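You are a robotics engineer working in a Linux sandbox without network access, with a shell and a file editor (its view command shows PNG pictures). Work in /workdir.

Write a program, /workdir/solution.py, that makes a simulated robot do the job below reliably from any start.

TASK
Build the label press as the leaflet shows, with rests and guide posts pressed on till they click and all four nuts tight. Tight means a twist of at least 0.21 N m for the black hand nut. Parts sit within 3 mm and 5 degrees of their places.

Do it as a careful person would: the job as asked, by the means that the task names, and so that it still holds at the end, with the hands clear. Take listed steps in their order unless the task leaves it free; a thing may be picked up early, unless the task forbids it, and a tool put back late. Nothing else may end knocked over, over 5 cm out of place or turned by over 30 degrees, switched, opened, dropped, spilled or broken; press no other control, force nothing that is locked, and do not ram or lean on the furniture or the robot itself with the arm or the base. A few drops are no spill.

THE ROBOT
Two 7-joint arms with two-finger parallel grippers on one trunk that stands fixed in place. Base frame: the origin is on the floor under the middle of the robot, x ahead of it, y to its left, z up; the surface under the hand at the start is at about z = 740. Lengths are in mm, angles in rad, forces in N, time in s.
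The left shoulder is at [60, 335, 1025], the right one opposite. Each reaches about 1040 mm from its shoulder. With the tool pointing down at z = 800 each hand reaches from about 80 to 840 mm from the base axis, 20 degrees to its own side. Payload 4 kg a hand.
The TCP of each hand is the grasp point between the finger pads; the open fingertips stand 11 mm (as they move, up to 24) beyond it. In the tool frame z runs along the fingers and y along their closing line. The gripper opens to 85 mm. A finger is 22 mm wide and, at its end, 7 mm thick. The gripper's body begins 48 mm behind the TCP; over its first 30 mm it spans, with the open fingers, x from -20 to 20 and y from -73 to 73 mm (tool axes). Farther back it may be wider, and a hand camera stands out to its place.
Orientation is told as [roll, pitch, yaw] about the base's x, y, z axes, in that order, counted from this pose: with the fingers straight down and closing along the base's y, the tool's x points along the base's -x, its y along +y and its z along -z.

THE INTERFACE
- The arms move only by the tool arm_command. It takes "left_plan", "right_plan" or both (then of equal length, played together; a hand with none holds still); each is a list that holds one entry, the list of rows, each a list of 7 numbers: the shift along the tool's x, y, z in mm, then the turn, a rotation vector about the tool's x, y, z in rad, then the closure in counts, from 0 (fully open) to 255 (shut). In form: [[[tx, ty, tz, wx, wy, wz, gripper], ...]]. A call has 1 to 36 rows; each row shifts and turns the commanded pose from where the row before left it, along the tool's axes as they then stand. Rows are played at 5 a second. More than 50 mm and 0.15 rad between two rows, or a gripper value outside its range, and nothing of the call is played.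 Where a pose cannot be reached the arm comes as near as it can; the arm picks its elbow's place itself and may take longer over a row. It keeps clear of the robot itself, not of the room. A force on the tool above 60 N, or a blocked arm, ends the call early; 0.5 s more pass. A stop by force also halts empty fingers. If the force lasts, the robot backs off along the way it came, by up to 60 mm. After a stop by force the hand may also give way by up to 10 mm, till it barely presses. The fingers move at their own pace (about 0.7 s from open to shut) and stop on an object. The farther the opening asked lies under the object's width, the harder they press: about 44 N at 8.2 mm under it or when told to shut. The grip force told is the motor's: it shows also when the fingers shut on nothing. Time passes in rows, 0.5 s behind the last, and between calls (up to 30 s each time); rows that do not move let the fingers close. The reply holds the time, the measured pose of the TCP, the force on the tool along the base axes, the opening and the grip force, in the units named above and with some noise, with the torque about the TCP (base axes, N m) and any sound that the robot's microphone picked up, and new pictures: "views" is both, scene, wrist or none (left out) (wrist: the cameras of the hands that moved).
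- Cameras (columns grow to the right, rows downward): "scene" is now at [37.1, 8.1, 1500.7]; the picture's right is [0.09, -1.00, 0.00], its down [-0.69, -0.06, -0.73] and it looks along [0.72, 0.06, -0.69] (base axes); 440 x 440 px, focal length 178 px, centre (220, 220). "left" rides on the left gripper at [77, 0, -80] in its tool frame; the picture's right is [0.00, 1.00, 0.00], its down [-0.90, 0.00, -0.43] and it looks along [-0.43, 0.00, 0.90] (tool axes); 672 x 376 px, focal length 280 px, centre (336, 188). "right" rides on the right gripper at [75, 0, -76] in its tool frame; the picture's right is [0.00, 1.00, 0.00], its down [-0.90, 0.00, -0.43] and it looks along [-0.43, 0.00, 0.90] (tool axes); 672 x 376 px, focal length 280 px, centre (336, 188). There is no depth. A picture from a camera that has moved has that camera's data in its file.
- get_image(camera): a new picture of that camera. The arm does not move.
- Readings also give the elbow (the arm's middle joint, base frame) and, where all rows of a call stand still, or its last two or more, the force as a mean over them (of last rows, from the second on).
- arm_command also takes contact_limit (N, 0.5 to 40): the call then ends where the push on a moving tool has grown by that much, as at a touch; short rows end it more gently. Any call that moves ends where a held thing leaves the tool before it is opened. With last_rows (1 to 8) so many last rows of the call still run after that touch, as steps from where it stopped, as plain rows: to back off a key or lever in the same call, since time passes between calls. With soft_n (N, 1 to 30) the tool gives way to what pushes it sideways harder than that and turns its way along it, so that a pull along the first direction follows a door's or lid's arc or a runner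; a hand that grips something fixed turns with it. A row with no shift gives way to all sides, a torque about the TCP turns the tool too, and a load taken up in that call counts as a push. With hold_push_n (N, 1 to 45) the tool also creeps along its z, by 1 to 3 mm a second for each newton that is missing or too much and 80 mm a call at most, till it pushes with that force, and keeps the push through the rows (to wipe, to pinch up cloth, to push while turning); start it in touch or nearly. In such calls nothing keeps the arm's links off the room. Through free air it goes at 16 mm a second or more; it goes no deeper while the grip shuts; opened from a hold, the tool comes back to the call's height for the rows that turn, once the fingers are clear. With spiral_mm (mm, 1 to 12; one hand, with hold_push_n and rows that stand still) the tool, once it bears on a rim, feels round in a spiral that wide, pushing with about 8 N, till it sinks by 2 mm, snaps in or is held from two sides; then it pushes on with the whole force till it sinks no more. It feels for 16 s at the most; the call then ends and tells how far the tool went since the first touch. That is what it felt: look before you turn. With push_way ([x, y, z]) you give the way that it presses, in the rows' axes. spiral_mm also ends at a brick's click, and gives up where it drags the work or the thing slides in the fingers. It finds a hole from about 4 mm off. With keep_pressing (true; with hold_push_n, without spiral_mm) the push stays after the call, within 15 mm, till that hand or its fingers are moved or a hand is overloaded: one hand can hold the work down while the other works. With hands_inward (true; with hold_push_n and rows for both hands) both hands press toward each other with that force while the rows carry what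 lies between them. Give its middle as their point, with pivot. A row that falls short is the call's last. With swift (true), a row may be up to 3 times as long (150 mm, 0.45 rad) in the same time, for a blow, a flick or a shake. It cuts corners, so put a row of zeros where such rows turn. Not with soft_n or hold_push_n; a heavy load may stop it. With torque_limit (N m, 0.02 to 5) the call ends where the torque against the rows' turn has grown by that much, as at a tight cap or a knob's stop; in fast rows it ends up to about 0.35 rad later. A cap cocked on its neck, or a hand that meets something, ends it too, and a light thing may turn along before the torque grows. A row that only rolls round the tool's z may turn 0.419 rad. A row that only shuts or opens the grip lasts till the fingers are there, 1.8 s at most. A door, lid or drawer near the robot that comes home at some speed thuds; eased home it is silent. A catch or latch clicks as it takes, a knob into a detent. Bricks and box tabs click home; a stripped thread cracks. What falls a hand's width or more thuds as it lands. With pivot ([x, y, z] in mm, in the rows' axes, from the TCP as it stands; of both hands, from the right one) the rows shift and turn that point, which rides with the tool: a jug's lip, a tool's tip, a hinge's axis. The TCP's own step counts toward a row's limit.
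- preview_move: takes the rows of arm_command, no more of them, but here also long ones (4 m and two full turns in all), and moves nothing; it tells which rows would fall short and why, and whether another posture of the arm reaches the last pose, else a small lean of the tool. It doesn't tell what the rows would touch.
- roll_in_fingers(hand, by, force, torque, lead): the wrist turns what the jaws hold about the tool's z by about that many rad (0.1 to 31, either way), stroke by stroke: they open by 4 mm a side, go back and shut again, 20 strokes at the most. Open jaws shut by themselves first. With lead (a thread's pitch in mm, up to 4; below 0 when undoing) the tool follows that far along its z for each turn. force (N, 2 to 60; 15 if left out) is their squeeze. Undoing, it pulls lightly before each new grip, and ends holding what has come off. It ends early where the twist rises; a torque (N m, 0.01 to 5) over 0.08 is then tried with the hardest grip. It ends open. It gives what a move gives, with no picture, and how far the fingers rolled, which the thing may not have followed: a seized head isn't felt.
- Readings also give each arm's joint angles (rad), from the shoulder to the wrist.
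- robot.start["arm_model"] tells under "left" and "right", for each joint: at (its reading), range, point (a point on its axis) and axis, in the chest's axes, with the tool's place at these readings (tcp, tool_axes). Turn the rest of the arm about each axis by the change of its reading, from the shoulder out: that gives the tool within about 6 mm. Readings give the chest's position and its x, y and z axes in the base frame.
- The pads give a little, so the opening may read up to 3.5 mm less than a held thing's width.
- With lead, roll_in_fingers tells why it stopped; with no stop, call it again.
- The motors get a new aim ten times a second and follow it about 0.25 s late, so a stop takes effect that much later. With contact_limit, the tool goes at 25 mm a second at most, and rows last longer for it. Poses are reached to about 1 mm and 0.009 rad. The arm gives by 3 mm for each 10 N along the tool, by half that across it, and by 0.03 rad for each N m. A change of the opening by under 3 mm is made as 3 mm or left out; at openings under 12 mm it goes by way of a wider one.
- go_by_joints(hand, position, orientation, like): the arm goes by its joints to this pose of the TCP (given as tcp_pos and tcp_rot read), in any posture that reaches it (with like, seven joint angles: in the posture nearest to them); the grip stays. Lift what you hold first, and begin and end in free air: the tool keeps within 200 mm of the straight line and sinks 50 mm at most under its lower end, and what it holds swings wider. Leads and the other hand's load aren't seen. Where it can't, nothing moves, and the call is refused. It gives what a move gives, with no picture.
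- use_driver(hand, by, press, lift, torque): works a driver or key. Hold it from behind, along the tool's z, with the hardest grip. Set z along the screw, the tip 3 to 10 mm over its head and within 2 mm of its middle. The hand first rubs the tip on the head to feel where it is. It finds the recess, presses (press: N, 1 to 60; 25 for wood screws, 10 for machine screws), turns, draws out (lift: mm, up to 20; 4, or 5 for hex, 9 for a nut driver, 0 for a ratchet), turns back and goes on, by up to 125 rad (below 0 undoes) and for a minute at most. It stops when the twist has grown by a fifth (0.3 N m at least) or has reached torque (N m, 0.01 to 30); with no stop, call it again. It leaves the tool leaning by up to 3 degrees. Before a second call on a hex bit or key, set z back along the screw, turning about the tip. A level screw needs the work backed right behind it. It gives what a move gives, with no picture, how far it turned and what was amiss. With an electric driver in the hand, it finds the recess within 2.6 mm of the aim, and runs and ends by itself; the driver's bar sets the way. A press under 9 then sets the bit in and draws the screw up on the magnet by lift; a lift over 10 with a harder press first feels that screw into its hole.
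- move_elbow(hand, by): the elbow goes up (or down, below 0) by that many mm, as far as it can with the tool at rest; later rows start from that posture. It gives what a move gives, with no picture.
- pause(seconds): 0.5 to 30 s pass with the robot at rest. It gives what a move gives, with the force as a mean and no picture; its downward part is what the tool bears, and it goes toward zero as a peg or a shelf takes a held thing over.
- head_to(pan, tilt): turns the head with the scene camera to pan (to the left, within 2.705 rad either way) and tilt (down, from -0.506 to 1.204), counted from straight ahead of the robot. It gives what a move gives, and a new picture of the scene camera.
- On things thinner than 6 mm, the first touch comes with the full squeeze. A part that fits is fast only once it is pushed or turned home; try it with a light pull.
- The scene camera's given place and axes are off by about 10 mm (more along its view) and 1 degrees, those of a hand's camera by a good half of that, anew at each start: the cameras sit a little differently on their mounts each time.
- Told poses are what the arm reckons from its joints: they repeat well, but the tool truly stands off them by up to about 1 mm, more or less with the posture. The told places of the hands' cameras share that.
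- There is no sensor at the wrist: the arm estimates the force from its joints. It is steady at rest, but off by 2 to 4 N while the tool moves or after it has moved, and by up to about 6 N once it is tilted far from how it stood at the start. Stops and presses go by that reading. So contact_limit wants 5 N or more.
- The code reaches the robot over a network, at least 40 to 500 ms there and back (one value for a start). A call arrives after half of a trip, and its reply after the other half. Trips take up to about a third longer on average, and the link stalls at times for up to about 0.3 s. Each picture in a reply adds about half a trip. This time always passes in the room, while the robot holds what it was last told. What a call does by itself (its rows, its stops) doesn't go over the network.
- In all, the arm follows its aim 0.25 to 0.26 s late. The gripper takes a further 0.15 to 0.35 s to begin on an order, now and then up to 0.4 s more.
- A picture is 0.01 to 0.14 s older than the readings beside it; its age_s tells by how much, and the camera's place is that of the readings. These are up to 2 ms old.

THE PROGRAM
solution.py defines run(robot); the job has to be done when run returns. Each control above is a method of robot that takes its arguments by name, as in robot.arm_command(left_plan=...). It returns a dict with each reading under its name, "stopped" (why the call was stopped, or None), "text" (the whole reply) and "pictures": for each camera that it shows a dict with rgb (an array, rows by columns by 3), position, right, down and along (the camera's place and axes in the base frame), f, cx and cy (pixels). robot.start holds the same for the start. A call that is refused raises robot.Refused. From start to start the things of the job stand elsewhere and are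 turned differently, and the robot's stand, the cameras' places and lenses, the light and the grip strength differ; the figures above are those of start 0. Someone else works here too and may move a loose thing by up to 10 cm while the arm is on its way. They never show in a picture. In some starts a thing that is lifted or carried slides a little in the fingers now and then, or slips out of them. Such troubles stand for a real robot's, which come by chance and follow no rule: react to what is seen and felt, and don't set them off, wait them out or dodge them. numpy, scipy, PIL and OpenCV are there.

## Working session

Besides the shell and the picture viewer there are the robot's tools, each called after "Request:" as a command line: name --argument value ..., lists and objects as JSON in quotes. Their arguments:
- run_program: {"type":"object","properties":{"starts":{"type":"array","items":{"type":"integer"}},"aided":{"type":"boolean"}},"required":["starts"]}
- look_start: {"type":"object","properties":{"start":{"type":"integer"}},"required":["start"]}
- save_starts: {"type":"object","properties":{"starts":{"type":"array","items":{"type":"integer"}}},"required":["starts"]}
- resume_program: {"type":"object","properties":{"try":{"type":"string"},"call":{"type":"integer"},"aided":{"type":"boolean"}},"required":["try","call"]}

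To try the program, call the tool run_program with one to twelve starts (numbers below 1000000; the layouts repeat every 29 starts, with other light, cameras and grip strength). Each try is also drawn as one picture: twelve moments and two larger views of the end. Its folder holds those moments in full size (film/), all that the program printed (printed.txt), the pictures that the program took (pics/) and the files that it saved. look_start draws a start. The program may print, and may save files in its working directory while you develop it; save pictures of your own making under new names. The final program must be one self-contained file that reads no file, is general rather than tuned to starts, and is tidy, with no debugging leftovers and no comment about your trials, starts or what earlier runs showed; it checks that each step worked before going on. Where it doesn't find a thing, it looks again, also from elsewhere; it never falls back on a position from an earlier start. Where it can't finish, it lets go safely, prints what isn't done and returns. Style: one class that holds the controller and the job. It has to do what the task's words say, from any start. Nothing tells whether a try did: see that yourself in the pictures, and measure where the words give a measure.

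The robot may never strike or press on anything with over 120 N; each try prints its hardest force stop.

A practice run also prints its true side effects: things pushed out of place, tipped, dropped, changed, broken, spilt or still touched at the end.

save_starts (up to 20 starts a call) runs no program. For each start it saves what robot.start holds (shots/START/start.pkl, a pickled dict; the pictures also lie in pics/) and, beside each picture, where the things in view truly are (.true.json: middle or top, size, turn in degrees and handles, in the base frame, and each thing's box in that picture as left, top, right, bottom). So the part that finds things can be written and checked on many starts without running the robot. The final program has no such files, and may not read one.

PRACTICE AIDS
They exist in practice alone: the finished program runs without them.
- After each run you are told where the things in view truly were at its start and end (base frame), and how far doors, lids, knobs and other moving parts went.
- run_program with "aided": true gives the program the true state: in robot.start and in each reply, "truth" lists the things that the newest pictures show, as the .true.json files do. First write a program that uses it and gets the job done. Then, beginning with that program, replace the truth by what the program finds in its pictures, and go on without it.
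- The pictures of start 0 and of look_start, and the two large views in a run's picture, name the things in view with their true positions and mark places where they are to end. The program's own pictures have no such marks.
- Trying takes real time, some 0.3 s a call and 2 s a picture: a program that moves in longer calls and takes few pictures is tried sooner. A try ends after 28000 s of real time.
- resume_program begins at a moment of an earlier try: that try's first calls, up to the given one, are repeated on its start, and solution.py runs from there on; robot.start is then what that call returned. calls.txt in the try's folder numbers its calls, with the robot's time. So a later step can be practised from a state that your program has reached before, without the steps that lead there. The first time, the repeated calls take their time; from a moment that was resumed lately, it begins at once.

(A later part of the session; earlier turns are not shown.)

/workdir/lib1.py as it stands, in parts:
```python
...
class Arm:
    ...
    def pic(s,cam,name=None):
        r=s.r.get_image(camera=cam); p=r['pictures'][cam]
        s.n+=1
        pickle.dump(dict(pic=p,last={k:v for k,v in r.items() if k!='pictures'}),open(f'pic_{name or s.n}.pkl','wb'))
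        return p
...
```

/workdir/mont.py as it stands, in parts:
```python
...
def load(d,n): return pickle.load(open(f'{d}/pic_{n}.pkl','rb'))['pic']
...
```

View /workdir/v/a.png

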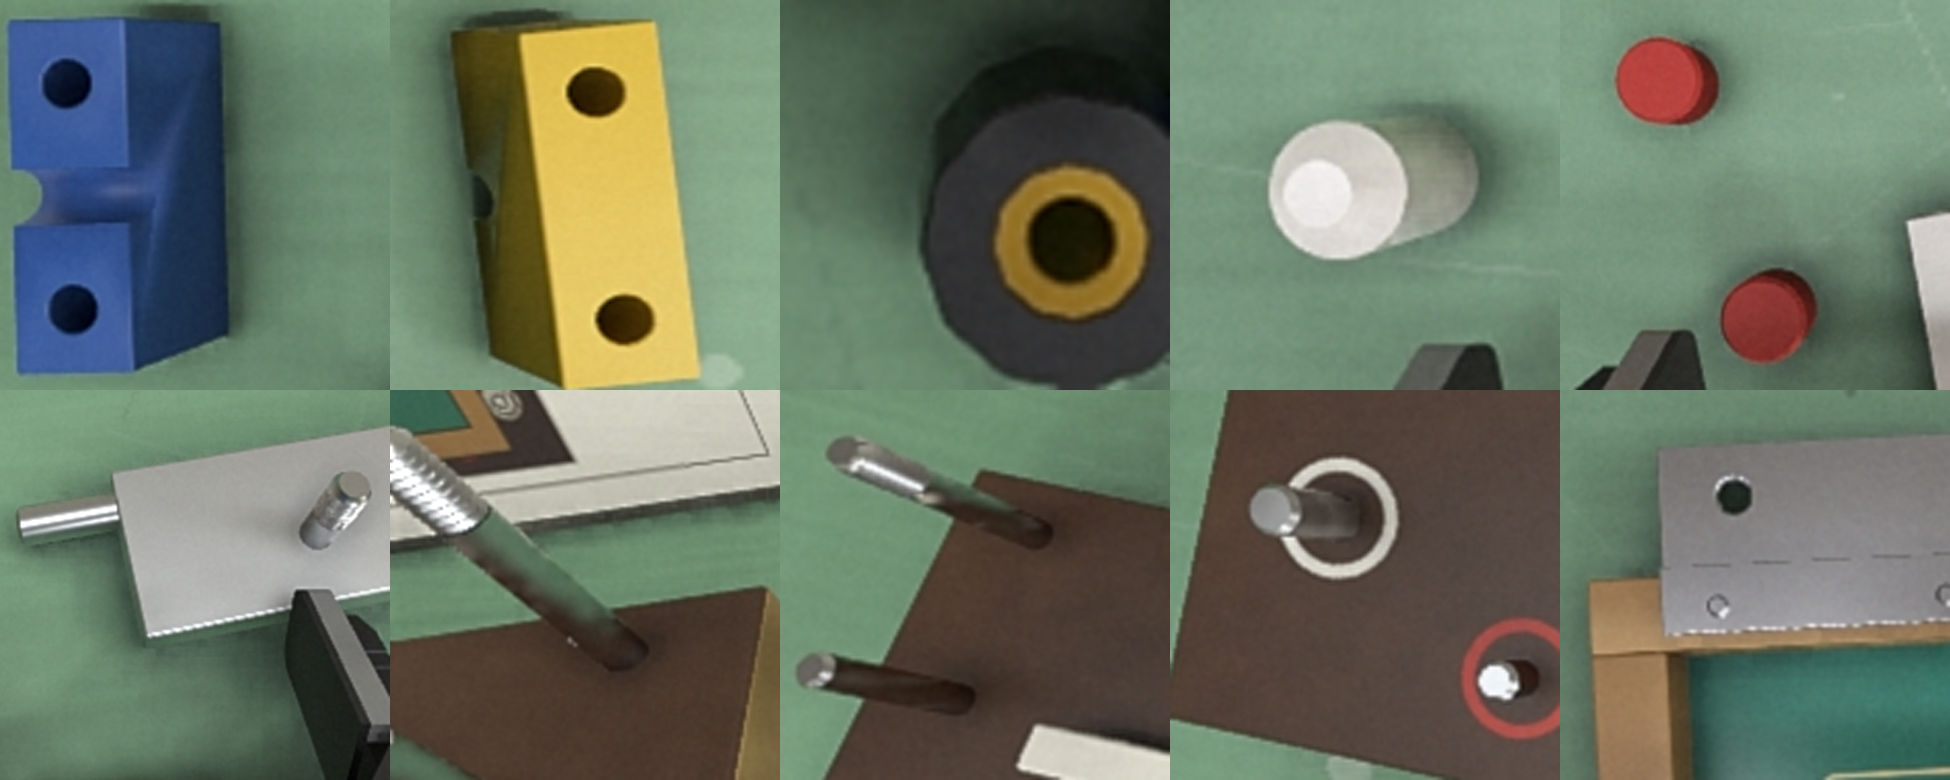

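```bash
cd /workdir; mkdir -p src; cat > src/a_geom.py <<'E'
from types import SimpleNamespace

import cv2
import numpy as np
from scipy.spatial.transform import Rotation

rad = np.radians


# ---------------------------------------------------------------- poses (4 x 4, mm)

def pose(position=(0, 0, 0), turn=(0, 0, 0)):
    """A pose from a position and a rotation vector or matrix."""
    result = np.eye(4)
    turn = np.asarray(turn, float)
    result[:3, :3] = turn if turn.ndim == 2 else cv2.Rodrigues(turn)[0]
    result[:3, 3] = position
    return result


def flat(x, y, z, yaw=0.0):
    return pose((x, y, z), (0, 0, yaw))


def inverse(frame):
    return pose(-frame[:3, :3].T @ frame[:3, 3], frame[:3, :3].T)


def carry(frame, points):
    return np.asarray(points, float) @ frame[:3, :3].T + frame[:3, 3]


def shifted(frame, by):
    return pose(frame[:3, 3] + by, frame[:3, :3])


def turn_of(frame):
    return Rotation.from_matrix(frame[:3, :3]).as_rotvec()


def yaw_of(frame):
    return np.arctan2(frame[1, 0] - frame[0, 1], frame[0, 0] + frame[1, 1])


def tilt_of(frame):
    return np.arccos(np.clip(frame[2, 2], -1, 1))


def wrap(angle, period=2 * np.pi):
    return (angle + period / 2) % period - period / 2


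def norm(vector):
    return np.linalg.norm(vector, axis=-1)


def tool_pose(position, heading, lean):
    """The fingers lean from straight down toward the heading; the camera is on top."""
    return flat(*position, heading) @ pose(turn=(0, -lean, 0)) @ pose(turn=(np.pi, 0, 0))


E
cat > src/b_shapes.py <<'E'
# ---------------------------------------------------------------- shapes
# An edge sample is a row [x, y, z, tangent (3), painted, weight]. Boxes are
# (x0, x1, y0, y1, z0, z1) and upright rods (x, y, radius, z0, z1).

def line(a, b, weight=1.0, painted=False, step=3.0):
    a, b = np.array(a, float), np.array(b, float)
    count = max(2, int(norm(b - a) / step + 0.37))
    points = a + np.outer((np.arange(count) + 0.5) / count, b - a)
    return np.c_[points, np.tile([*(b - a) / norm(b - a), painted, weight], (count, 1))]


def circle(x, y, z, radius, weight=1.0, painted=False, count=24):
    angle = np.arange(count) * 2 * np.pi / count
    c, s, one = np.cos(angle), np.sin(angle), np.ones(count)
    return np.c_[x + radius * c, y + radius * s, z * one, -s, c, 0 * one,
                 painted * one, weight * one]


def rectangle(x0, x1, y0, y1, z, **style):
    corners = [(x0, y0, z), (x1, y0, z), (x1, y1, z), (x0, y1, z)]
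    return np.vstack([line(corners[i - 1], corners[i], **style) for i in range(4)])


def uprights(x0, x1, y0, y1, z0, z1, **style):
    return np.vstack([line((x, y, z0), (x, y, z1), **style) for x in (x0, x1) for y in (y0, y1)])


def shape(edges=(), boxes=(), rods=(), outlined=(), **facts):
    """Edges to look for, solids that hide things, and rods whose outline shows."""
    return SimpleNamespace(edges=np.vstack([np.zeros((0, 8)), *edges]),
                           boxes=np.array(boxes, float).reshape(-1, 6),
                           rods=np.array(rods, float).reshape(-1, 5),
                           outlined=outlined, **facts)


def edges_from(form, eye):
    """The edge samples of a shape, with the outlines of its rods as seen from eye."""
    found = [form.edges]
    for x, y, radius, z0, z1 in form.outlined:
        away = max(np.hypot(eye[0] - x, eye[1] - y), radius + 1e-3)
        for side in (-1, 1):
            angle = np.arctan2(eye[1] - y, eye[0] - x) + side * np.arccos(radius / away)
            at = (x + radius * np.cos(angle), y + radius * np.sin(angle))
            found.append(line((*at, z0), (*at, z1), step=2.0))
    return np.vstack(found)


def hidden(form, points, eye, slack=0.25):
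    """Which points (in the shape's frame) the shape's solids hide from the eye."""
    way = eye - points
    way = np.where(np.abs(way) < 1e-6, 1e-6, way)[:, None]
    points = points[:, None]
    result = np.zeros(len(points), bool)
    if len(form.boxes):
        a = (form.boxes[:, ::2] + slack - points) / way
        b = (form.boxes[:, 1::2] - slack - points) / way
        enter, leave = np.minimum(a, b).max(2), np.maximum(a, b).min(2)
        result |= (np.maximum(enter, 0) < np.minimum(leave, 1)).any(1)
    if len(form.rods):
        offset = points[..., :2] - form.rods[:, :2]
        a = (way[..., :2] ** 2).sum(2)
        b = (offset * way[..., :2]).sum(2)
        root = np.sqrt(np.maximum(b * b - a * ((offset ** 2).sum(2)
                                               - (form.rods[:, 2] - slack) ** 2), 0))
        low = (form.rods[:, 3] + slack - points[..., 2]) / way[..., 2]
        high = (form.rods[:, 4] - slack - points[..., 2]) / way[..., 2]
        enter = np.maximum((-b - root) / a, np.minimum(low, high))
        leave = np.minimum((-b + root) / a, np.maximum(low, high))
        result |= (np.maximum(enter, 0) < np.minimum(leave, 1)).any(1)
    return result


def fingertip(opening):
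    """How far the fingertips stand beyond the TCP."""
    return 11.0 + np.sqrt(57.15 ** 2 - (opening / 2 - 4.9) ** 2) - 43.05


def gripper_shape(opening):
    tip, half = fingertip(opening), opening / 2
    boxes = [(-38, 38, -40, 40, -140, -50)]
    for x, inner, outer, z0, z1 in ((11, half, half + 7, tip - 38, tip),
                                    (8, half + 7, half + 14, tip - 38, tip - 14),
                                    (15, half, half + 21, tip - 50, tip - 32),
                                    (20, 0.5 * half, half + 33, -85, tip - 40)):
        boxes += [(-x, x, inner, outer, z0, z1), (-x, x, -outer, -inner, z0, z1)]
    return shape(boxes=boxes)


E
cat > src/d_fit.py <<'E'
# ---------------------------------------------------------------- fitting shapes to pictures
# A view has image, camera (pose: right, down, along), f, centre, tool and opening.

def project(view, points, camera=None):
    local = carry(inverse(view.camera if camera is None else camera), points)
    return view.centre + view.f * local[..., :2] / np.maximum(local[..., 2:], 1.0)


def on_level(view, pixels, z):
    """Where the rays through the pixels meet the level z."""
    pixels = (np.asarray(pixels, float) - view.centre) / view.f
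    rays = np.concatenate([pixels, np.ones_like(pixels[..., :1])], -1) @ view.camera[:3, :3].T
    eye = view.camera[:3, 3]
    return eye + rays * (z - eye[2]) / np.minimum(rays[..., 2:], -1e-3)


def pick_up(image, pixels):
    """The image at (rows, columns, 2) sub-pixel places."""
    pixels = pixels.astype(np.float32)
    return cv2.remap(image, pixels[..., 0], pixels[..., 1], cv2.INTER_LINEAR,
                     borderMode=cv2.BORDER_REPLICATE)


def in_sight(view, points, others=(), border=4):
    """Which points are in the picture and behind neither the hand nor the others."""
    pixels, eye = project(view, points), view.camera[:3, 3]
    seen = ((pixels > border) & (pixels < np.array(view.image.shape[1::-1]) - border - 1)).all(1)
    for form, frame in [(gripper_shape(view.opening), view.tool), *others]:
        back = inverse(frame)
        seen[seen] = ~hidden(form, carry(back, points[seen]), carry(back, eye), slack=-1.2)
    return seen


def visible_edges(view, form, frame, others=()):
    """The samples that should show, their pixels, and the picture's normals there."""
    eye = carry(inverse(frame), view.camera[:3, 3])
    edges = edges_from(form, eye)
    index = np.flatnonzero(~hidden(form, edges[:, :3], eye))
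    index = index[in_sight(view, carry(frame, edges[index, :3]), others)]
    edges = edges[index]
    pixels = project(view, carry(frame, edges[:, :3]))
    along = project(view, carry(frame, edges[:, :3] + 0.1 * edges[:, 3:6])) - pixels
    normals = along[:, ::-1] * (1, -1) / np.maximum(norm(along), 1e-9)[:, None]
    return edges, pixels, normals, index


def edge_strength(view, edges, pixels, normals, reach):
    """How much the picture looks like each edge, at half-pixel offsets along its normal."""
    count = int(2 * reach)
    offsets = np.arange(-count - 5, count + 6) / 2
    places = pixels[:, None] + offsets[:, None] * normals[:, None]
    beside = normals[:, None, ::-1] * (1, -1)
    profile = sum(pick_up(view.image, places + k * beside) for k in (-1, 0, 1)) / 3
    step = norm(profile[:, 6:-4] - profile[:, 4:-6] + profile[:, 7:-3] - profile[:, 3:-7]) / 2
    red = profile[..., 0]
    ridge = (red[:, 4:-6] + red[:, 5:-5] + red[:, 6:-4]) / 3 - (red[:, :-10] + red[:, 10:]) / 2
    return offsets[5:-5], np.where(edges[:, 6:7] > 0, np.maximum(ridge, 0), step)


def match_edges(view, form, frame, others, reach):
    """For each sample that should show, the nearby place in the picture where it does."""
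    edges, pixels, normals, index = visible_edges(view, form, frame, others)
    match = SimpleNamespace(points=edges[:, :3], normals=normals, targets=pixels, index=index,
                            expected=edges[:, 7], weights=edges[:, 7], offsets=np.zeros(0))
    if len(edges):
        offsets, strength = edge_strength(view, edges, pixels, normals, reach + 0.5)
        before, here, after = strength[:, :-2], strength[:, 1:-1], strength[:, 2:]
        peaks = (here >= before) & (here > after) & (here > view.grain)
        worth = peaks * np.sqrt(here) * np.exp(-0.5 * (offsets[1:-1] / reach) ** 2)
        best = np.arange(len(edges)), worth.argmax(1)
        bend = np.minimum(before[best] - 2 * here[best] + after[best], -1e-6)
        match.offsets = offsets[1:-1][best[1]] + np.clip(
            0.25 * (before[best] - after[best]) / bend, -0.25, 0.25)
        match.targets = pixels + match.offsets[:, None] * normals
        match.weights = edges[:, 7] * peaks[best] * np.minimum(here[best] / (4 * view.grain), 1)
    return match


def misfit(view, match, frame, camera=None):
    return ((project(view, carry(frame, match.points), camera) - match.targets)
            * match.normals).sum(1)


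def solve(residuals, weights, start, spread, scale):
    """Robust least squares; each unknown is expected within its spread of zero."""
    x, prior = np.array(start, float), 1 / np.square(spread)
    now = residuals(x)
    nudge = np.minimum(spread, 1.0) * 1e-3
    slope = np.stack([(residuals(x + step) - now) / step.sum() for step in np.diag(nudge)], 1)
    change = np.zeros(len(x))
    for _ in range(5):
        trust = weights / (1 + ((now + slope @ change) / scale) ** 2) ** 2
        change = -np.linalg.solve(slope.T * trust @ slope + np.diag(prior),
                                  slope.T * trust @ now + prior * x)
    return x + change


def fit(views, form, frame, spread, others=(), reaches=(4, 3, 2, 1.5), about=np.eye(4)):
    """Moves a shape onto its edges in the views. It shifts and turns in the frame
    `about`, by about `spread` (3 lengths, 3 angles; 0 for none).
    Gives the pose, the share of its edges that were found, and how many should show."""
    spread = np.array(spread, float)
    free, back = spread > 0, inverse(about) @ frame

    def moved(x):
        full = np.zeros(6)
        full[free] = x
        return about @ pose(full[:3], full[3:]) @ back

    x = np.zeros(free.sum())
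    for reach in reaches:
        matches = [match_edges(view, form, moved(x), others, reach) for view in views]
        weights = np.concatenate([m.weights for m in matches])

        def residuals(y):
            at = moved(y)
            return np.concatenate([misfit(v, m, at) for v, m in zip(views, matches)])

        x = solve(residuals, weights, x, spread[free], max(0.8, reach / 2))
    expected = np.concatenate([m.expected for m in matches])
    found = expected @ ((weights > 0) & (np.abs(residuals(x)) < 1.0))
    return moved(x), found / max(expected.sum(), 1e-6), expected.sum()


E
cat > dev.py <<'E'
import pickle,os
for f in ['a_geom','b_shapes','c_parts','d_fit','e_find']:
    if os.path.exists(f'/workdir/src/{f}.py'): exec(compile(open(f'/workdir/src/{f}.py').read(),f,'exec'))
np.set_printoptions(precision=2,suppress=True,linewidth=170)
R0=np.diag([-1.,1.,-1.])
def mkview(pic,last,hand,fix=np.eye(4)):
    R=np.array([pic['right'],pic['down'],pic['along']]).T; u,_,vt=np.linalg.svd(R)
    told=pose(pic['position'],u@vt)
    tool=pose(last[hand+'_tcp_pos'],Rotation.from_euler('xyz',last[hand+'_tcp_rot']).as_matrix()@R0)
    return SimpleNamespace(rgb=pic['rgb'],image=cv2.GaussianBlur(pic['rgb'].astype(np.float32),(0,0),0.6),told=told,camera=told@fix,f=pic['f'],centre=np.array([pic['cx'],pic['cy']])-0.5,tool=tool,opening=last[hand+'_opening'],grain=4.0,hand=hand)
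def lv(d,n,hand,fix=np.eye(4)):
    p=pickle.load(open(f'/workdir/runs/{d}/pic_{n}.pkl','rb')); return mkview(p['pic'],p['last'],hand,fix)
def draw(view,items,sc=2,others=(),crop=None,grip=False):
    im=cv2.resize(np.ascontiguousarray(view.rgb[...,::-1]),None,fx=sc,fy=sc,interpolation=cv2.INTER_CUBIC)
    allp=[]
    for form,frame in items:
        m=match_edges(view,form,frame,others,1.5)
        if not len(m.points): continue
        px=project(view,carry(frame,m.points)); allp.append(px)
        for p,w,o in zip(px,m.weights,m.offsets):
            cv2.circle(im,tuple(((p+0.5)*sc*16-8).astype(int)),16,(255,0,255) if w>0 and abs(o)<1 else (0,0,255),-1,cv2.LINE_AA,4)
    if grip:
        for b in gripper_shape(view.opening).boxes[1:]:
            e=np.vstack([rectangle(*b[:4],b[4],step=1),rectangle(*b[:4],b[5],step=1),uprights(*b,step=1)])
            for p in project(view,carry(view.tool,e[:,:3])):
                if abs(p).max()<2000: cv2.circle(im,tuple(((p+0.5)*sc).astype(int)),0,(0,255,255),-1)
    if crop and allp:
        p=np.vstack(allp)*sc; c=(p.min(0)+p.max(0))/2; r=max(p.max(0)-p.min(0))/2+15
        M=np.array([[crop/2/r,0,crop/2-c[0]*crop/2/r],[0,crop/2/r,crop/2-c[1]*crop/2/r]])
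        im=cv2.warpAffine(im,M,(crop,crop),flags=cv2.INTER_LINEAR)
    elif crop: im=np.zeros((crop,crop,3),np.uint8)
    return im
def sheet(ims,cols,name='/workdir/v/a.png'):
    ims=list(ims)
    while len(ims)%cols: ims.append(ims[0]*0)
    cv2.imwrite(name,np.vstack([np.hstack(ims[i:i+cols]) for i in range(0,len(ims),cols)]))
E
cat > m2.py <<'E'
from dev import *
D=dict(h=24,rx0=-60,rx1=0.5,ry=53.5,restx=-94.5,resty=60,restr=12,postx=-69.5,posty=106,postr=12,lx0=54,lx1=63,ly=80,lz=13,
 px=-30,py=35,pz=7,pr=3,rz=6,rr=3,oz=13,orr=4,fx=64,fy=112,fz=30,fr=3,bx=108,by=112,bz=46,br=3,X=120,Y=135)
def build(D):
    d=SimpleNamespace(**D)
    e=[rectangle(-d.X,d.X,-d.Y,d.Y,0,step=6),rectangle(-d.X,d.X,-d.Y,d.Y,-d.h,step=6,weight=.3),rectangle(d.rx0,d.rx1,-d.ry,d.ry,0,painted=True),rectangle(d.lx0,d.lx1,-d.ly,d.ly,d.lz)]
    rods=[]
    for s in (-1,1):
        e+=[circle(d.restx,s*d.resty,0,d.restr,painted=True),circle(d.postx,s*d.posty,0,d.postr,painted=True)]
        for x,y,z,r in ((d.px,d.py,d.pz,d.pr),(d.restx,d.resty,d.rz,d.rr),(d.postx,d.posty,d.oz,d.orr),(d.fx,d.fy,d.fz,d.fr),(d.bx,d.by,d.bz,d.br)):
            e.append(circle(x,s*y,z,r,count=12)); rods.append((x,s*y,r,0,z))
    return shape(e,[(-d.X,d.X,-d.Y,d.Y,-d.h,0),(d.lx0,d.lx1,-d.ly,d.ly,0,d.lz)],rods)
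V=[lv('004_start0',n,'left') for n in range(8,14)]+[lv('005_start0',n,'left') for n in (5,6,7,8,9,12)]+[lv('006_start0',n,'left') for n in (1,5,6,7)]
V+=[lv('004_start0',n,'right') for n in range(14,18)]+[lv('005_start0',n,'right') for n in (13,14,15,17)]
keys=list(D); c=np.load('cal0L.npy')
x=np.r_[c,np.zeros(6),np.zeros(4),np.zeros(2),np.zeros(len(keys))]
sp=np.r_[[5]*3,[.01]*3,[5]*3,[.01]*3,3,3,3,.02,2,1e-3,[2]*len(keys)]
def unpack(x):
    fx={'left':pose(x[:3],x[3:6]),'right':pose(x[6:9],x[9:12])}
    return fx,flat(798+x[12],-9+x[13],764+x[14],rad(3)+x[15]),build({k:D[k]+x[18+i] for i,k in enumerate(keys)}),280.5+x[16]
for it,reach in enumerate((10,8,6,4,3,2,2,1.5,1.5)):
    fx,B,form,f=unpack(x)
    for v in V: v.camera=v.told@fx[v.hand]; v.f=f
    M=[match_edges(v,form,B,(),reach) for v in V]
    def res(x):
        fx,B,form,f=unpack(x); out=[]
        for v,m in zip(V,M):
            v.f=f; m.points=form.edges[m.index,:3]; out.append(misfit(v,m,B,v.told@fx[v.hand]))
        return np.concatenate(out)
    s=sp.copy()
    if it<3: s[16:]*=1e-2
    x=solve(res,np.concatenate([m.weights for m in M]),x,s,max(.8,reach/2))
    r=res(x); print(reach,np.median(abs(r)),(abs(r)<1).mean())
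print(x[:3],np.degrees(x[3:6]),x[6:9],np.degrees(x[9:12]),x[12:15],np.degrees(x[15]),x[16])
print({k:round(float(D[k]+x[18+i]),2) for i,k in enumerate(keys)})
fx,B,form,f=unpack(x)
for v in V:
    v.camera=v.told@fx[v.hand]; v.f=f
    F,q,n=fit([v],form,B,(3,3,3,0,0,.02),about=B); print(v.hand,v.tool[:3,3],(inverse(B)@F)[:3,3],round(np.degrees(yaw_of(inverse(B)@F)),2),round(q,2),round(n))
pickle.dump(fx,open('fix0.pkl','wb'))
sheet([draw(V[i],[(form,B)],1.5,grip=True) for i in (7,13,15,21)],2)
E
python3 m2.py
```

```text
Traceback (most recent call last):
  File "/workdir/m2.py", line 13, in <module>
    V=[lv('004_start0',n,'left') for n in range(8,14)]+[lv('005_start0',n,'left') for n in (5,6,7,8,9,12)]+[lv('006_start0',n,'left') for n in (1,5,6,7)]
       ~~^^^^^^^^^^^^^^^^^^^^^^^
  File "/workdir/dev.py", line 12, in lv
    p=pickle.load(open(f'/workdir/runs/{d}/pic_{n}.pkl','rb')); return mkview(p['pic'],p['last'],hand,fix)
                                                                       ~~~~~~^^^^^^^^^^^^^^^^^^^^^^^^^^^^^
  File "/workdir/dev.py", line 9, in mkview
    tool=pose(last[hand+'_tcp_pos'],Rotation.from_euler('xyz',last[hand+'_tcp_rot']).as_matrix()@R0)
              ~~~~^^^^^^^^^^^^^^^^^
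KeyError: 'left_tcp_pos'
```

View /workdir/v/a.png

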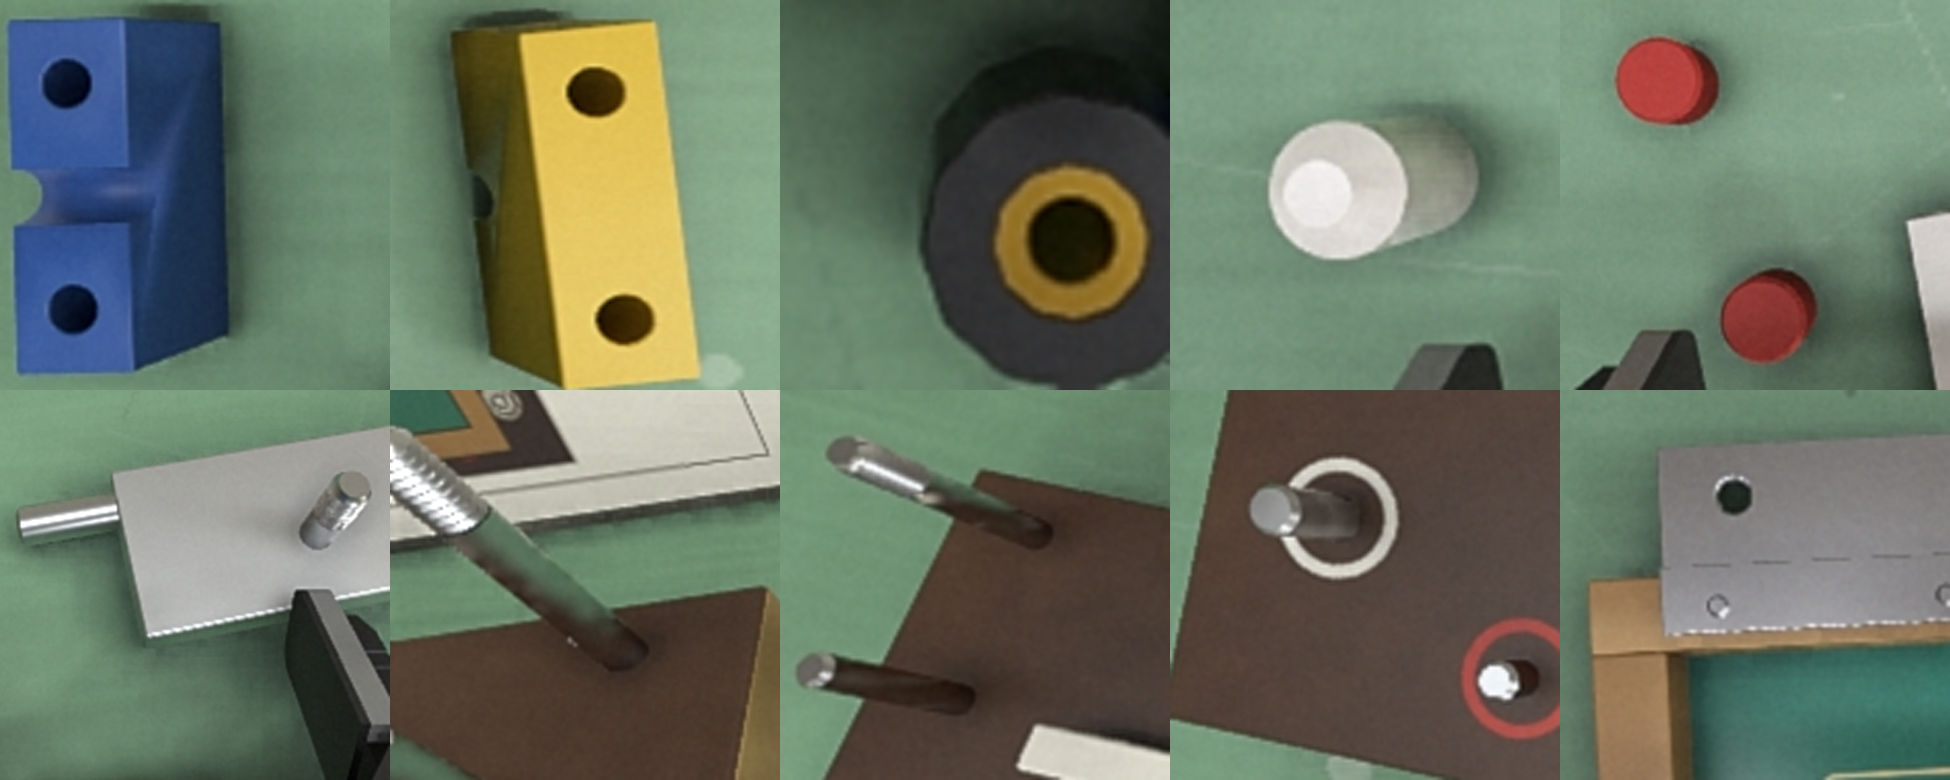

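```bash
cd /workdir; python3 - <<'E'
s=open('dev.py').read()
s=s.replace("def mkview(pic,last,hand,fix=np.eye(4)):","""def campose(pic):
    R=np.array([pic['right'],pic['down'],pic['along']]).T; u,_,vt=np.linalg.svd(R); return pose(pic['position'],u@vt)
def toolpose(last,hand): return pose(last[hand+'_tcp_pos'],Rotation.from_euler('xyz',last[hand+'_tcp_rot']).as_matrix()@R0)
def mount(hand,start=0):
    st=pickle.load(open(f'/workdir/shots/{start}/start.pkl','rb')); return inverse(toolpose(st,hand))@campose(st['pictures'][hand])
def mkview(pic,last,hand,fix=np.eye(4)):""")
s=s.replace("    tool=pose(last[hand+'_tcp_pos'],Rotation.from_euler('xyz',last[hand+'_tcp_rot']).as_matrix()@R0)\n","    tool=toolpose(last,hand) if hand+'_tcp_pos' in last else told@inverse(mount(hand))\n").replace("last[hand+'_opening']","last.get(hand+'_opening',85)")
open('dev.py','w').write(s)
s=open('m2.py').read()
s=s.replace("keys=list(D);","V[12].opening=68.3; V[13].opening=0\nkeys=list(D);")
open('m2.py','w').write(s)
E
python3 -c "
from dev import *
for s in range(4):
  for h in ('left','right'): m=mount(h,s); print(s,h,m[:3,3],np.degrees(turn_of(m)))
print(pickle.load(open('runs/006_start0/pic_1.pkl','rb'))['last'])
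"; python3 m2.py
```

```text
0 left [ 76.3   0.5 -79. ] [-20.08 -19.99  88.43]
0 right [ 75.4   0.4 -75. ] [-19.95 -19.99  88.43]
1 left [ 76.84  -0.44 -79.55] [-19.88 -19.98  88.47]
1 right [ 76.5    0.05 -79.2 ] [-19.93 -19.94  88.48]
2 left [ 76.8    0.75 -79.2 ] [-19.99 -19.94  88.42]
2 right [ 79.1    0.14 -77.8 ] [-20.   -19.87  88.41]
3 left [ 77.6    0.24 -79.6 ] [-19.97 -19.88  88.43]
3 right [ 80.8   0.1 -77.4] [-19.96 -19.92  88.51]
{'stopped': None, 'text': 'taken', 'taken': ''}Traceback (most recent call last):
  File "/workdir/m2.py", line 34, in <module>
    r=res(x); print(reach,np.median(abs(r)),(abs(r)<1).mean())
  File "/workdir/m2.py", line 29, in res
    v.f=f; m.points=form.edges[m.index,:3]; out.append(misfit(v,m,B,v.told@fx[v.hand]))
                    ~~~~~~~~~~^^^^^^^^^^^^
IndexError: index 778 is out of bounds for axis 0 with size 778
```

```bash
cd /workdir; cat >> dev.py <<'E'
_line=line
def frozen(build):
    """keeps the sample counts of the first build"""
    counts=[]
    def run(D):
        global line
        i=[0]
        def ln(a,b,weight=1.0,painted=False,step=3.0):
            if i[0]>=len(counts): counts.append(len(_line(a,b,weight,painted,step)))
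            n=counts[i[0]]; i[0]+=1
            return _line(a,b,weight,painted,norm(np.array(b,float)-a)/n)
        line=ln
        try: return build(D)
        finally: line=_line
    return run
E
sed -i 's/^def build(D):/@frozen\ndef build(D):/' m2.py; python3 m2.py
```

```text
10 0.810499786258389 0.5771008974707642
8 0.6768659565475995 0.6564575145683696
6 0.6268971908222309 0.6965042372881356
4 0.33685599031474256 0.8581063210790796
3 0.30241874897850385 0.87543391188251
2 0.27403758588275107 0.8746336264321876
2 0.2670896726907315 0.8721115537848606
1.5 0.2564935198599567 0.8761261261261262
1.5 0.25687955831743386 0.8775671406003159
[-0.09 -3.91 -2.16] [ 0.36 -0.1   0.4 ] [  5.25  -6.89 -18.11] [-0.63 -0.49 -0.18] [-0.11  1.54  1.69] 0.3888467100060673 -0.6066536390161825
{'h': 23.13, 'rx0': -60.39, 'rx1': 0.61, 'ry': 52.53, 'restx': -94.8, 'resty': 60.04, 'restr': 11.28, 'postx': -69.76, 'posty': 105.52, 'postr': 11.34, 'lx0': 53.1, 'lx1': 63.17, 'ly': 79.87, 'lz': 13.87, 'px': -29.96, 'py': 34.95, 'pz': 6.12, 'pr': 3.68, 'rz': 6.17, 'rr': 3.81, 'oz': 13.76, 'orr': 4.29, 'fx': 64.05, 'fy': 111.87, 'fz': 31.22, 'fr': 3.8, 'bx': 106.13, 'by': 112.05, 'bz': 44.51, 'br': 3.47, 'X': 119.64, 'Y': 134.45}
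left [697.23  91.33 996.62] [0.01 0.32 0.05] 0.16 0.99 560
left [703.59  58.58 948.78] [ 0.    0.13 -0.1 ] 0.1 0.98 554
left [705.2   57.46 946.69] [-0.1   0.22 -0.01] 0.12 0.98 554
left [749.7  209.61 948.18] [ 0.31 -0.35 -0.45] 0.09 0.95 532
left [600.89 298.87 900.08] [ 0.59 -1.17 -0.5 ] -0.13 0.93 169
left [599.59   1.39 901.91] [ 0.55 -0.6  -0.22] -0.05 0.94 286
left [801.35   1.42 908.89] [ 0.07 -0.11  0.1 ] -0.03 0.99 304
left [833.92  93.41 839.42] [-0.03  0.13  0.12] -0.04 0.97 269
left [706.9   80.93 826.22] [-0.15 -0.11  0.27] -0.04 0.98 339
left [734.1  -51.98 820.66] [-0.02 -0.07 -0.08] -0.03 1.0 358
left [755.57 323.12 874.11] [-0.39 -0.1  -0.15] -0.01 1.0 99
left [564.71  80.86 795.27] [0.56 0.37 0.48] 0.46 0.82 54
left [741.02 -10.4  829.96] [ 0.14  0.14 -0.1 ] -0.01 0.98 372
left [741.02 -10.4  829.96] [ 0.13  0.12 -0.12] -0.0 0.98 388
left [772.5   -9.11 799.87] [-0.2  -0.22  0.35] -0.0 0.97 280
left [773.59  -9.01 783.07] [ 0.19  0.15 -0.26] -0.01 0.98 232
right [ 750.14 -321.42  963.95] [-0.39 -0.4   0.78] -0.05 0.98 431
right [ 739.48 -299.04  850.48] [-2.48 -0.96  0.55] 0.04 0.96 156
right [ 619.54 -249.22  849.04] [-2.84 -0.87 -0.21] -0.31 0.9 132
right [ 780.92 -285.53  864.23] [-1.9   0.11  0.04] 0.23 0.95 207
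right [802.49  -2.48 907.95] [-2.02  0.44 -0.06] -0.23 0.98 281
right [861.02 -98.52 849.47] [-0.12  0.71  0.89] -0.22 0.95 227
right [704.78 -79.03 824.21] [-0.02 -0.72 -0.4 ] -0.33 0.9 368
right [ 820.75 -224.08  755.26] [ 4.38  1.21 -0.8 ] -0.54 0.91 35
```

```bash
cd /workdir; python3 - <<'E'
s=open('m2.py').read()
s=s.replace("np.zeros(len(keys))]","np.zeros(len(keys)),np.zeros(4)]").replace("[2]*len(keys)]","[2]*len(keys),3,3,3,.02]").replace("[5]*3,[.01]*3,3,3","[10]*3,[.01]*3,3,3")
s=s.replace("return fx,flat(798+x[12],-9+x[13],764+x[14],rad(3)+x[15]),","return fx,{h:flat(798+y[0],-9+y[1],765+y[2],rad(3)+y[3]) for h,y in (('left',x[12:16]),('right',x[-4:]))},")
s=s.replace("form,B,(),reach","form,B[v.hand],(),reach").replace("misfit(v,m,B,","misfit(v,m,B[v.hand],").replace("s[16:]*=1e-2","s[16:-4]*=1e-2").replace("(10,8,6,4,3,2,2,1.5,1.5)","(10,8,6,6,5,5,4,4,3,3,2,2,1.5,1.5)")
s=s.replace("fx,B,form,f=unpack(x)\nfor v in V:\n","fx,BB,form,f=unpack(x); print(x[-4:-1],np.degrees(x[-1]))\nfor v in V:\n    B=BB[v.hand]\n").replace("[(form,B)]","[(form,BB[V[i].hand])]")
s=s.replace("D=dict(h=24,","D=dict(h=25,").replace("ry=53.5","ry=52.5").replace("bx=108","bx=106").replace("lz=13","lz=14").replace("restr=12","restr=11.3").replace("postr=12","postr=11.3")
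open('m2.py','w').write(s)
E
python3 m2.py | tail -30
```

```text
2 0.23073699226779512 0.8999591670069416
1.5 0.22599194040064463 0.9004900626191125
1.5 0.22764581610628762 0.9006532389765922
[-0.2  -4.12 -2.17] [ 0.33 -0.08  0.36] [ -4.49  -3.12 -16.79] [ 0.16 -0.25 -0.71] [0.04 1.6  0.74] 0.43597180602284713 -0.6005044610187529
{'h': 23.41, 'rx0': -60.48, 'rx1': 0.54, 'ry': 52.51, 'restx': -94.89, 'resty': 60.03, 'restr': 11.29, 'postx': -69.82, 'posty': 105.52, 'postr': 11.34, 'lx0': 53.14, 'lx1': 63.22, 'ly': 79.97, 'lz': 13.61, 'px': -30.0, 'py': 34.99, 'pz': 6.11, 'pr': 3.68, 'rz': 6.2, 'rr': 3.82, 'oz': 13.81, 'orr': 4.26, 'fx': 64.16, 'fy': 111.9, 'fz': 31.09, 'fr': 3.81, 'bx': 105.85, 'by': 111.97, 'bz': 44.8, 'br': 3.43, 'X': 119.54, 'Y': 134.4}
[-4.09  9.59 -1.09] 0.5677254924331873
left [697.23  91.33 996.62] [-0.07  0.31  0.16] 0.14 0.98 558
left [703.59  58.58 948.78] [-0.12  0.12 -0.  ] 0.08 0.98 552
left [705.2   57.46 946.69] [-0.21  0.2   0.08] 0.09 0.98 554
left [749.7  209.61 948.18] [ 0.26 -0.27 -0.32] 0.09 0.96 542
left [600.89 298.87 900.08] [ 0.53 -0.97 -0.36] -0.13 0.95 169
left [599.59   1.39 901.91] [ 0.37 -0.57 -0.16] -0.06 0.95 284
left [801.35   1.42 908.89] [-0.03 -0.2   0.13] -0.04 0.99 306
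left [833.92  93.41 839.42] [-0.06  0.07  0.15] -0.03 0.97 269
left [706.9   80.93 826.22] [-0.06 -0.09  0.22] -0.06 0.97 337
left [734.1  -51.98 820.66] [-0.02 -0.1  -0.1 ] -0.04 1.0 356
left [755.57 323.12 874.11] [-0.25 -0.11 -0.14] -0.03 1.0 99
left [564.71  80.86 795.27] [0.12 0.38 1.09] 0.48 0.85 54
left [741.02 -10.4  829.96] [ 0.14  0.16 -0.15] -0.02 0.98 371
left [741.02 -10.4  829.96] [ 0.12  0.15 -0.15] -0.02 0.98 387
left [772.5   -9.11 799.87] [-0.18 -0.22  0.32] -0.02 0.97 279
left [773.59  -9.01 783.07] [ 0.22  0.15 -0.28] -0.02 0.97 231
right [ 750.14 -321.42  963.95] [ 0.06 -2.55 -0.38] 0.11 0.61 392
right [ 739.48 -299.04  850.48] [ 0.37  2.5  -0.51] 0.04 0.37 96
right [ 619.54 -249.22  849.04] [-0.55 -1.1  -0.98] 0.28 0.49 88
right [ 780.92 -285.53  864.23] [ 0.39  0.24 -0.23] 0.16 0.46 154
right [802.49  -2.48 907.95] [-0.23 -0.35  0.27] 0.05 0.97 275
right [861.02 -98.52 849.47] [ 0.3  -0.16  0.18] 0.07 0.95 219
right [704.78 -79.03 824.21] [-0.04  0.05  0.07] 0.01 0.98 371
right [ 820.75 -224.08  755.26] [ 1.68 -0.09 -0.18] 0.12 0.73 29
```

```bash
cd /workdir; cat >> src/d_fit.py <<'E'
def search(view, form, frames, reach, others=()):
    """Coarse start for a fit: the best of the frames, each shifted level by up to reach mm."""
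    if view.tensor is None:
        dx, dy = (cv2.Sobel(view.image, cv2.CV_32F, *way) / 4 for way in ((1, 0), (0, 1)))
        tensor = np.dstack([(dx * dx).sum(2), (dx * dy).sum(2), (dy * dy).sum(2)])
        tensor /= (tensor[..., :1] + tensor[..., 2:]) + (4 * view.grain) ** 2
        view.tensor = cv2.GaussianBlur(tensor, (0, 0), 1.0)
    best, best_score = frames[0], -np.inf
    for frame in frames:
        edges, pixels, normals, _ = visible_edges(view, form, frame, others)
        if len(edges) < 6:
            continue
        few = slice(None, None, 1 + len(edges) // 150)
        points, weights, (nx, ny) = carry(frame, edges[few, :3]), edges[few, 7], normals[few].T
        step = 1.6 * norm(points.mean(0) - view.camera[:3, 3]) / view.f
        ticks = np.arange(-int(reach / step), int(reach / step) + 1) * step
        shifts = np.array([(x, y, 0) for x in ticks for y in ticks])
        xx, xy, yy = np.moveaxis(pick_up(view.tensor, project(view, points + shifts[:, None])), 2, 0)
        across = xx * nx * nx + 2 * xy * nx * ny + yy * ny * ny
        scores = (1.5 * across - 0.5 * (xx + yy)) @ weights / (weights.sum() + 10)
        if scores.max() > best_score:
            best, best_score = shifted(frame, shifts[scores.argmax()]), scores.max()
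    return best


def solve_mount(views, matches, board):
    """The camera's offset from its told pose, and the board's pose, that suit all views."""
    def unpack(x):
        return pose(x[:3], x[3:6]), board @ flat(*x[6:])

    def residuals(x):
        offset, frame = unpack(x)
        return np.concatenate([misfit(view, match, frame, view.told @ offset)
                               for view, match in zip(views, matches)])

    x, weights = np.zeros(10), np.concatenate([match.weights for match in matches])
    spread = np.array([5, 5, 10, 0.01, 0.01, 0.01, 30, 30, 2, 0.1]) / 4
    for scale in (100, 20, 5, 1.5, 1.5):
        x = solve(residuals, weights, x, spread, scale)
    return (*unpack(x), np.median(np.abs(residuals(x))))


E
cat > src/c_parts.py <<'E'
# ---------------------------------------------------------------- the press and its parts
# Each part's frame: x toward the back of the press, y to the left, z up from its underside.
# The board's frame lies in its top face.

TABLE = 740.0
BOARD_TOP = TABLE + 25.5


def board_shape():
    edges = [rectangle(-119.6, 119.6, -134.6, 134.6, 0, step=6),
             rectangle(-60.5, 0.5, -52.5, 52.5, 0, painted=True),
             rectangle(53, 63, -80, 80, 14, weight=0.5)]
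    rods = []
    for side in (-1, 1):
        edges += [circle(-95, side * 60, 0, 11.3, painted=True),
                  circle(-70, side * 105.5, 0, 11.3, painted=True)]
        for x, y, radius, height in ((-30, 35, 4, 6.5), (-95, 60, 4, 6.5), (-70, 105.5, 5, 14),
                                     (64, 112, 4, 31.5), (106, 112, 4, 45.5)):
            rods.append((x, side * y, radius, 0, height))
            edges.append(circle(x, side * y, height - 0.5, radius - 0.4, weight=0.3, count=12))
    return shape(edges, [(-120, 120, -135, 135, TABLE - BOARD_TOP, 0), (53, 63, -80, 80, 0, 14)],
                 rods)


BOARD = board_shape()


E
sed -i 's/grain=4.0,hand=hand/grain=4.0,hand=hand,tensor=None/' dev.py
cat > m3.py <<'E'
from dev import *
import time
VV={'left':[lv('004_start0',n,'left') for n in range(8,14)]+[lv('005_start0',n,'left') for n in (5,6,7,8,9)]+[lv('006_start0',n,'left') for n in (1,5,6,7)],
'right':[lv('004_start0',n,'right') for n in range(14,18)]+[lv('005_start0',n,'right') for n in (13,14,15)]}
VV['left'][11].opening=68.3; VV['left'][12].opening=0
out={}
for h,V in VV.items():
    B=flat(798,-9,BOARD_TOP,rad(3)); fx=np.eye(4); M=[]
    for i,v in enumerate(V):
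        t=time.time()
        v.camera=v.told@fx
        F=search(v,BOARD,[shifted(B,(0,0,z))@flat(0,0,0,a) for z in range(-20,21,5) for a in (-.02,0,.02)],20)
        F,q,n=fit([v],BOARD,F,(5,5,5,.02,.02,.02),about=F,reaches=(5,4,3,2,1.5))
        M.append(match_edges(v,BOARD,F,(),1.5))
        fx,B2,r=solve_mount(V[:i+1],M,flat(798,-9,BOARD_TOP,rad(3))); B=B2
        print(h,round(q,2),round(n),fx[:3,3],np.degrees(turn_of(fx)),B[:3,3],round(np.degrees(yaw_of(B)),2),round(r,2),round(time.time()-t,2))
    out[h]=fx; out['B'+h]=B
    print('true mount',(mount(h)@fx)[:3,3],np.degrees(turn_of(mount(h)@fx)))
    for v in V: v.camera=v.told@fx
pickle.dump(out,open('fix0.pkl','wb'))
sheet([draw(VV[h][i],[(BOARD,out['B'+h])],1.5,grip=True) for h,i in (('left',7),('left',12),('left',11),('right',5))],2)
E
python3 m3.py
```

```text
left 0.99 394 [-0.06 -0.32  0.86] [ 0.04 -0.1  -0.03] [805.05  -6.76 765.55] 3.95 0.15 0.16
left 0.99 392 [-0.03 -0.16  0.04] [ 0.18 -0.17  0.2 ] [803.62  -7.46 765.51] 3.69 0.19 0.22
left 0.98 392 [-0.06 -0.11  0.13] [ 0.18 -0.21  0.26] [803.53  -7.76 765.49] 3.61 0.18 0.23
left 0.99 347 [-0.03 -0.16  0.27] [ 0.14 -0.29  0.44] [803.47  -8.31 765.5 ] 3.4 0.16 0.17
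left 0.98 107 [-0.09 -0.01  0.42] [ 0.15 -0.28  0.44] [803.64  -8.29 765.49] 3.41 0.17 0.13
left 0.98 166 [-0.02  0.16  0.66] [ 0.12 -0.28  0.39] [804.15  -8.25 765.47] 3.44 0.17 0.19
left 1.0 176 [ 0.62 -4.95 -1.93] [ 0.16 -0.25  0.39] [798.31  -7.49 765.38] 3.45 0.17 0.29
left 1.0 166 [ 0.27 -4.74 -2.08] [ 0.2  -0.19  0.38] [798.33  -7.53 765.3 ] 3.46 0.16 0.43
left 0.99 275 [ 0.11 -4.77 -2.27] [ 0.19 -0.17  0.36] [798.31  -7.55 765.45] 3.45 0.17 0.51
left 1.0 258 [ 0.12 -4.7  -2.31] [ 0.21 -0.17  0.37] [798.27  -7.56 765.43] 3.44 0.17 0.48
left 1.0 64 [ 0.02 -4.67 -2.42] [ 0.22 -0.15  0.36] [798.26  -7.52 765.49] 3.45 0.17 0.13
left 1.0 242 [ 0.   -4.52 -2.43] [ 0.24 -0.14  0.36] [798.24  -7.47 765.5 ] 3.45 0.18 0.53
left 1.0 257 [-0.02 -4.38 -2.5 ] [ 0.27 -0.13  0.36] [798.2   -7.44 765.54] 3.44 0.18 0.51
left 1.0 175 [-0.01 -4.52 -2.43] [ 0.24 -0.13  0.37] [798.22  -7.45 765.55] 3.43 0.18 0.69
left 1.0 143 [-0.04 -4.27 -2.44] [ 0.3  -0.12  0.36] [798.18  -7.43 765.52] 3.44 0.19 0.78
true mount [ 81.2    0.46 -79.36] [-19.84 -19.81  88.85]
right 1.0 278 [  0.04   1.2  -11.88] [-0.18 -0.01 -0.02] [805.49 -10.57 764.99] 3.17 0.14 0.14
right 1.0 86 [  0.14   1.55 -15.91] [ 0.02 -0.41 -0.34] [802.63 -11.73 764.83] 3.27 0.15 0.15
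right 0.96 47 [  0.1    1.66 -16.26] [ 0.01 -0.22 -0.72] [800.46 -10.42 764.82] 3.7 0.19 0.1
right 1.0 134 [  0.06   1.35 -16.01] [-0.07 -0.21 -0.75] [800.41 -10.56 764.89] 3.77 0.17 0.17
right 0.99 140 [  2.75  -3.09 -18.28] [-0.04 -0.19 -0.79] [795.14  -7.69 764.84] 3.79 0.14 0.19
right 0.99 122 [  3.01  -3.03 -18.35] [-0.03 -0.24 -0.8 ] [795.2   -7.55 764.67] 3.78 0.14 0.22
right 1.0 290 [  3.56  -3.15 -18.25] [ 0.03 -0.26 -0.63] [795.77  -7.25 764.73] 3.54 0.16 0.42
true mount [ 86.09   3.98 -90.13] [-19.59 -20.25  87.88]
```

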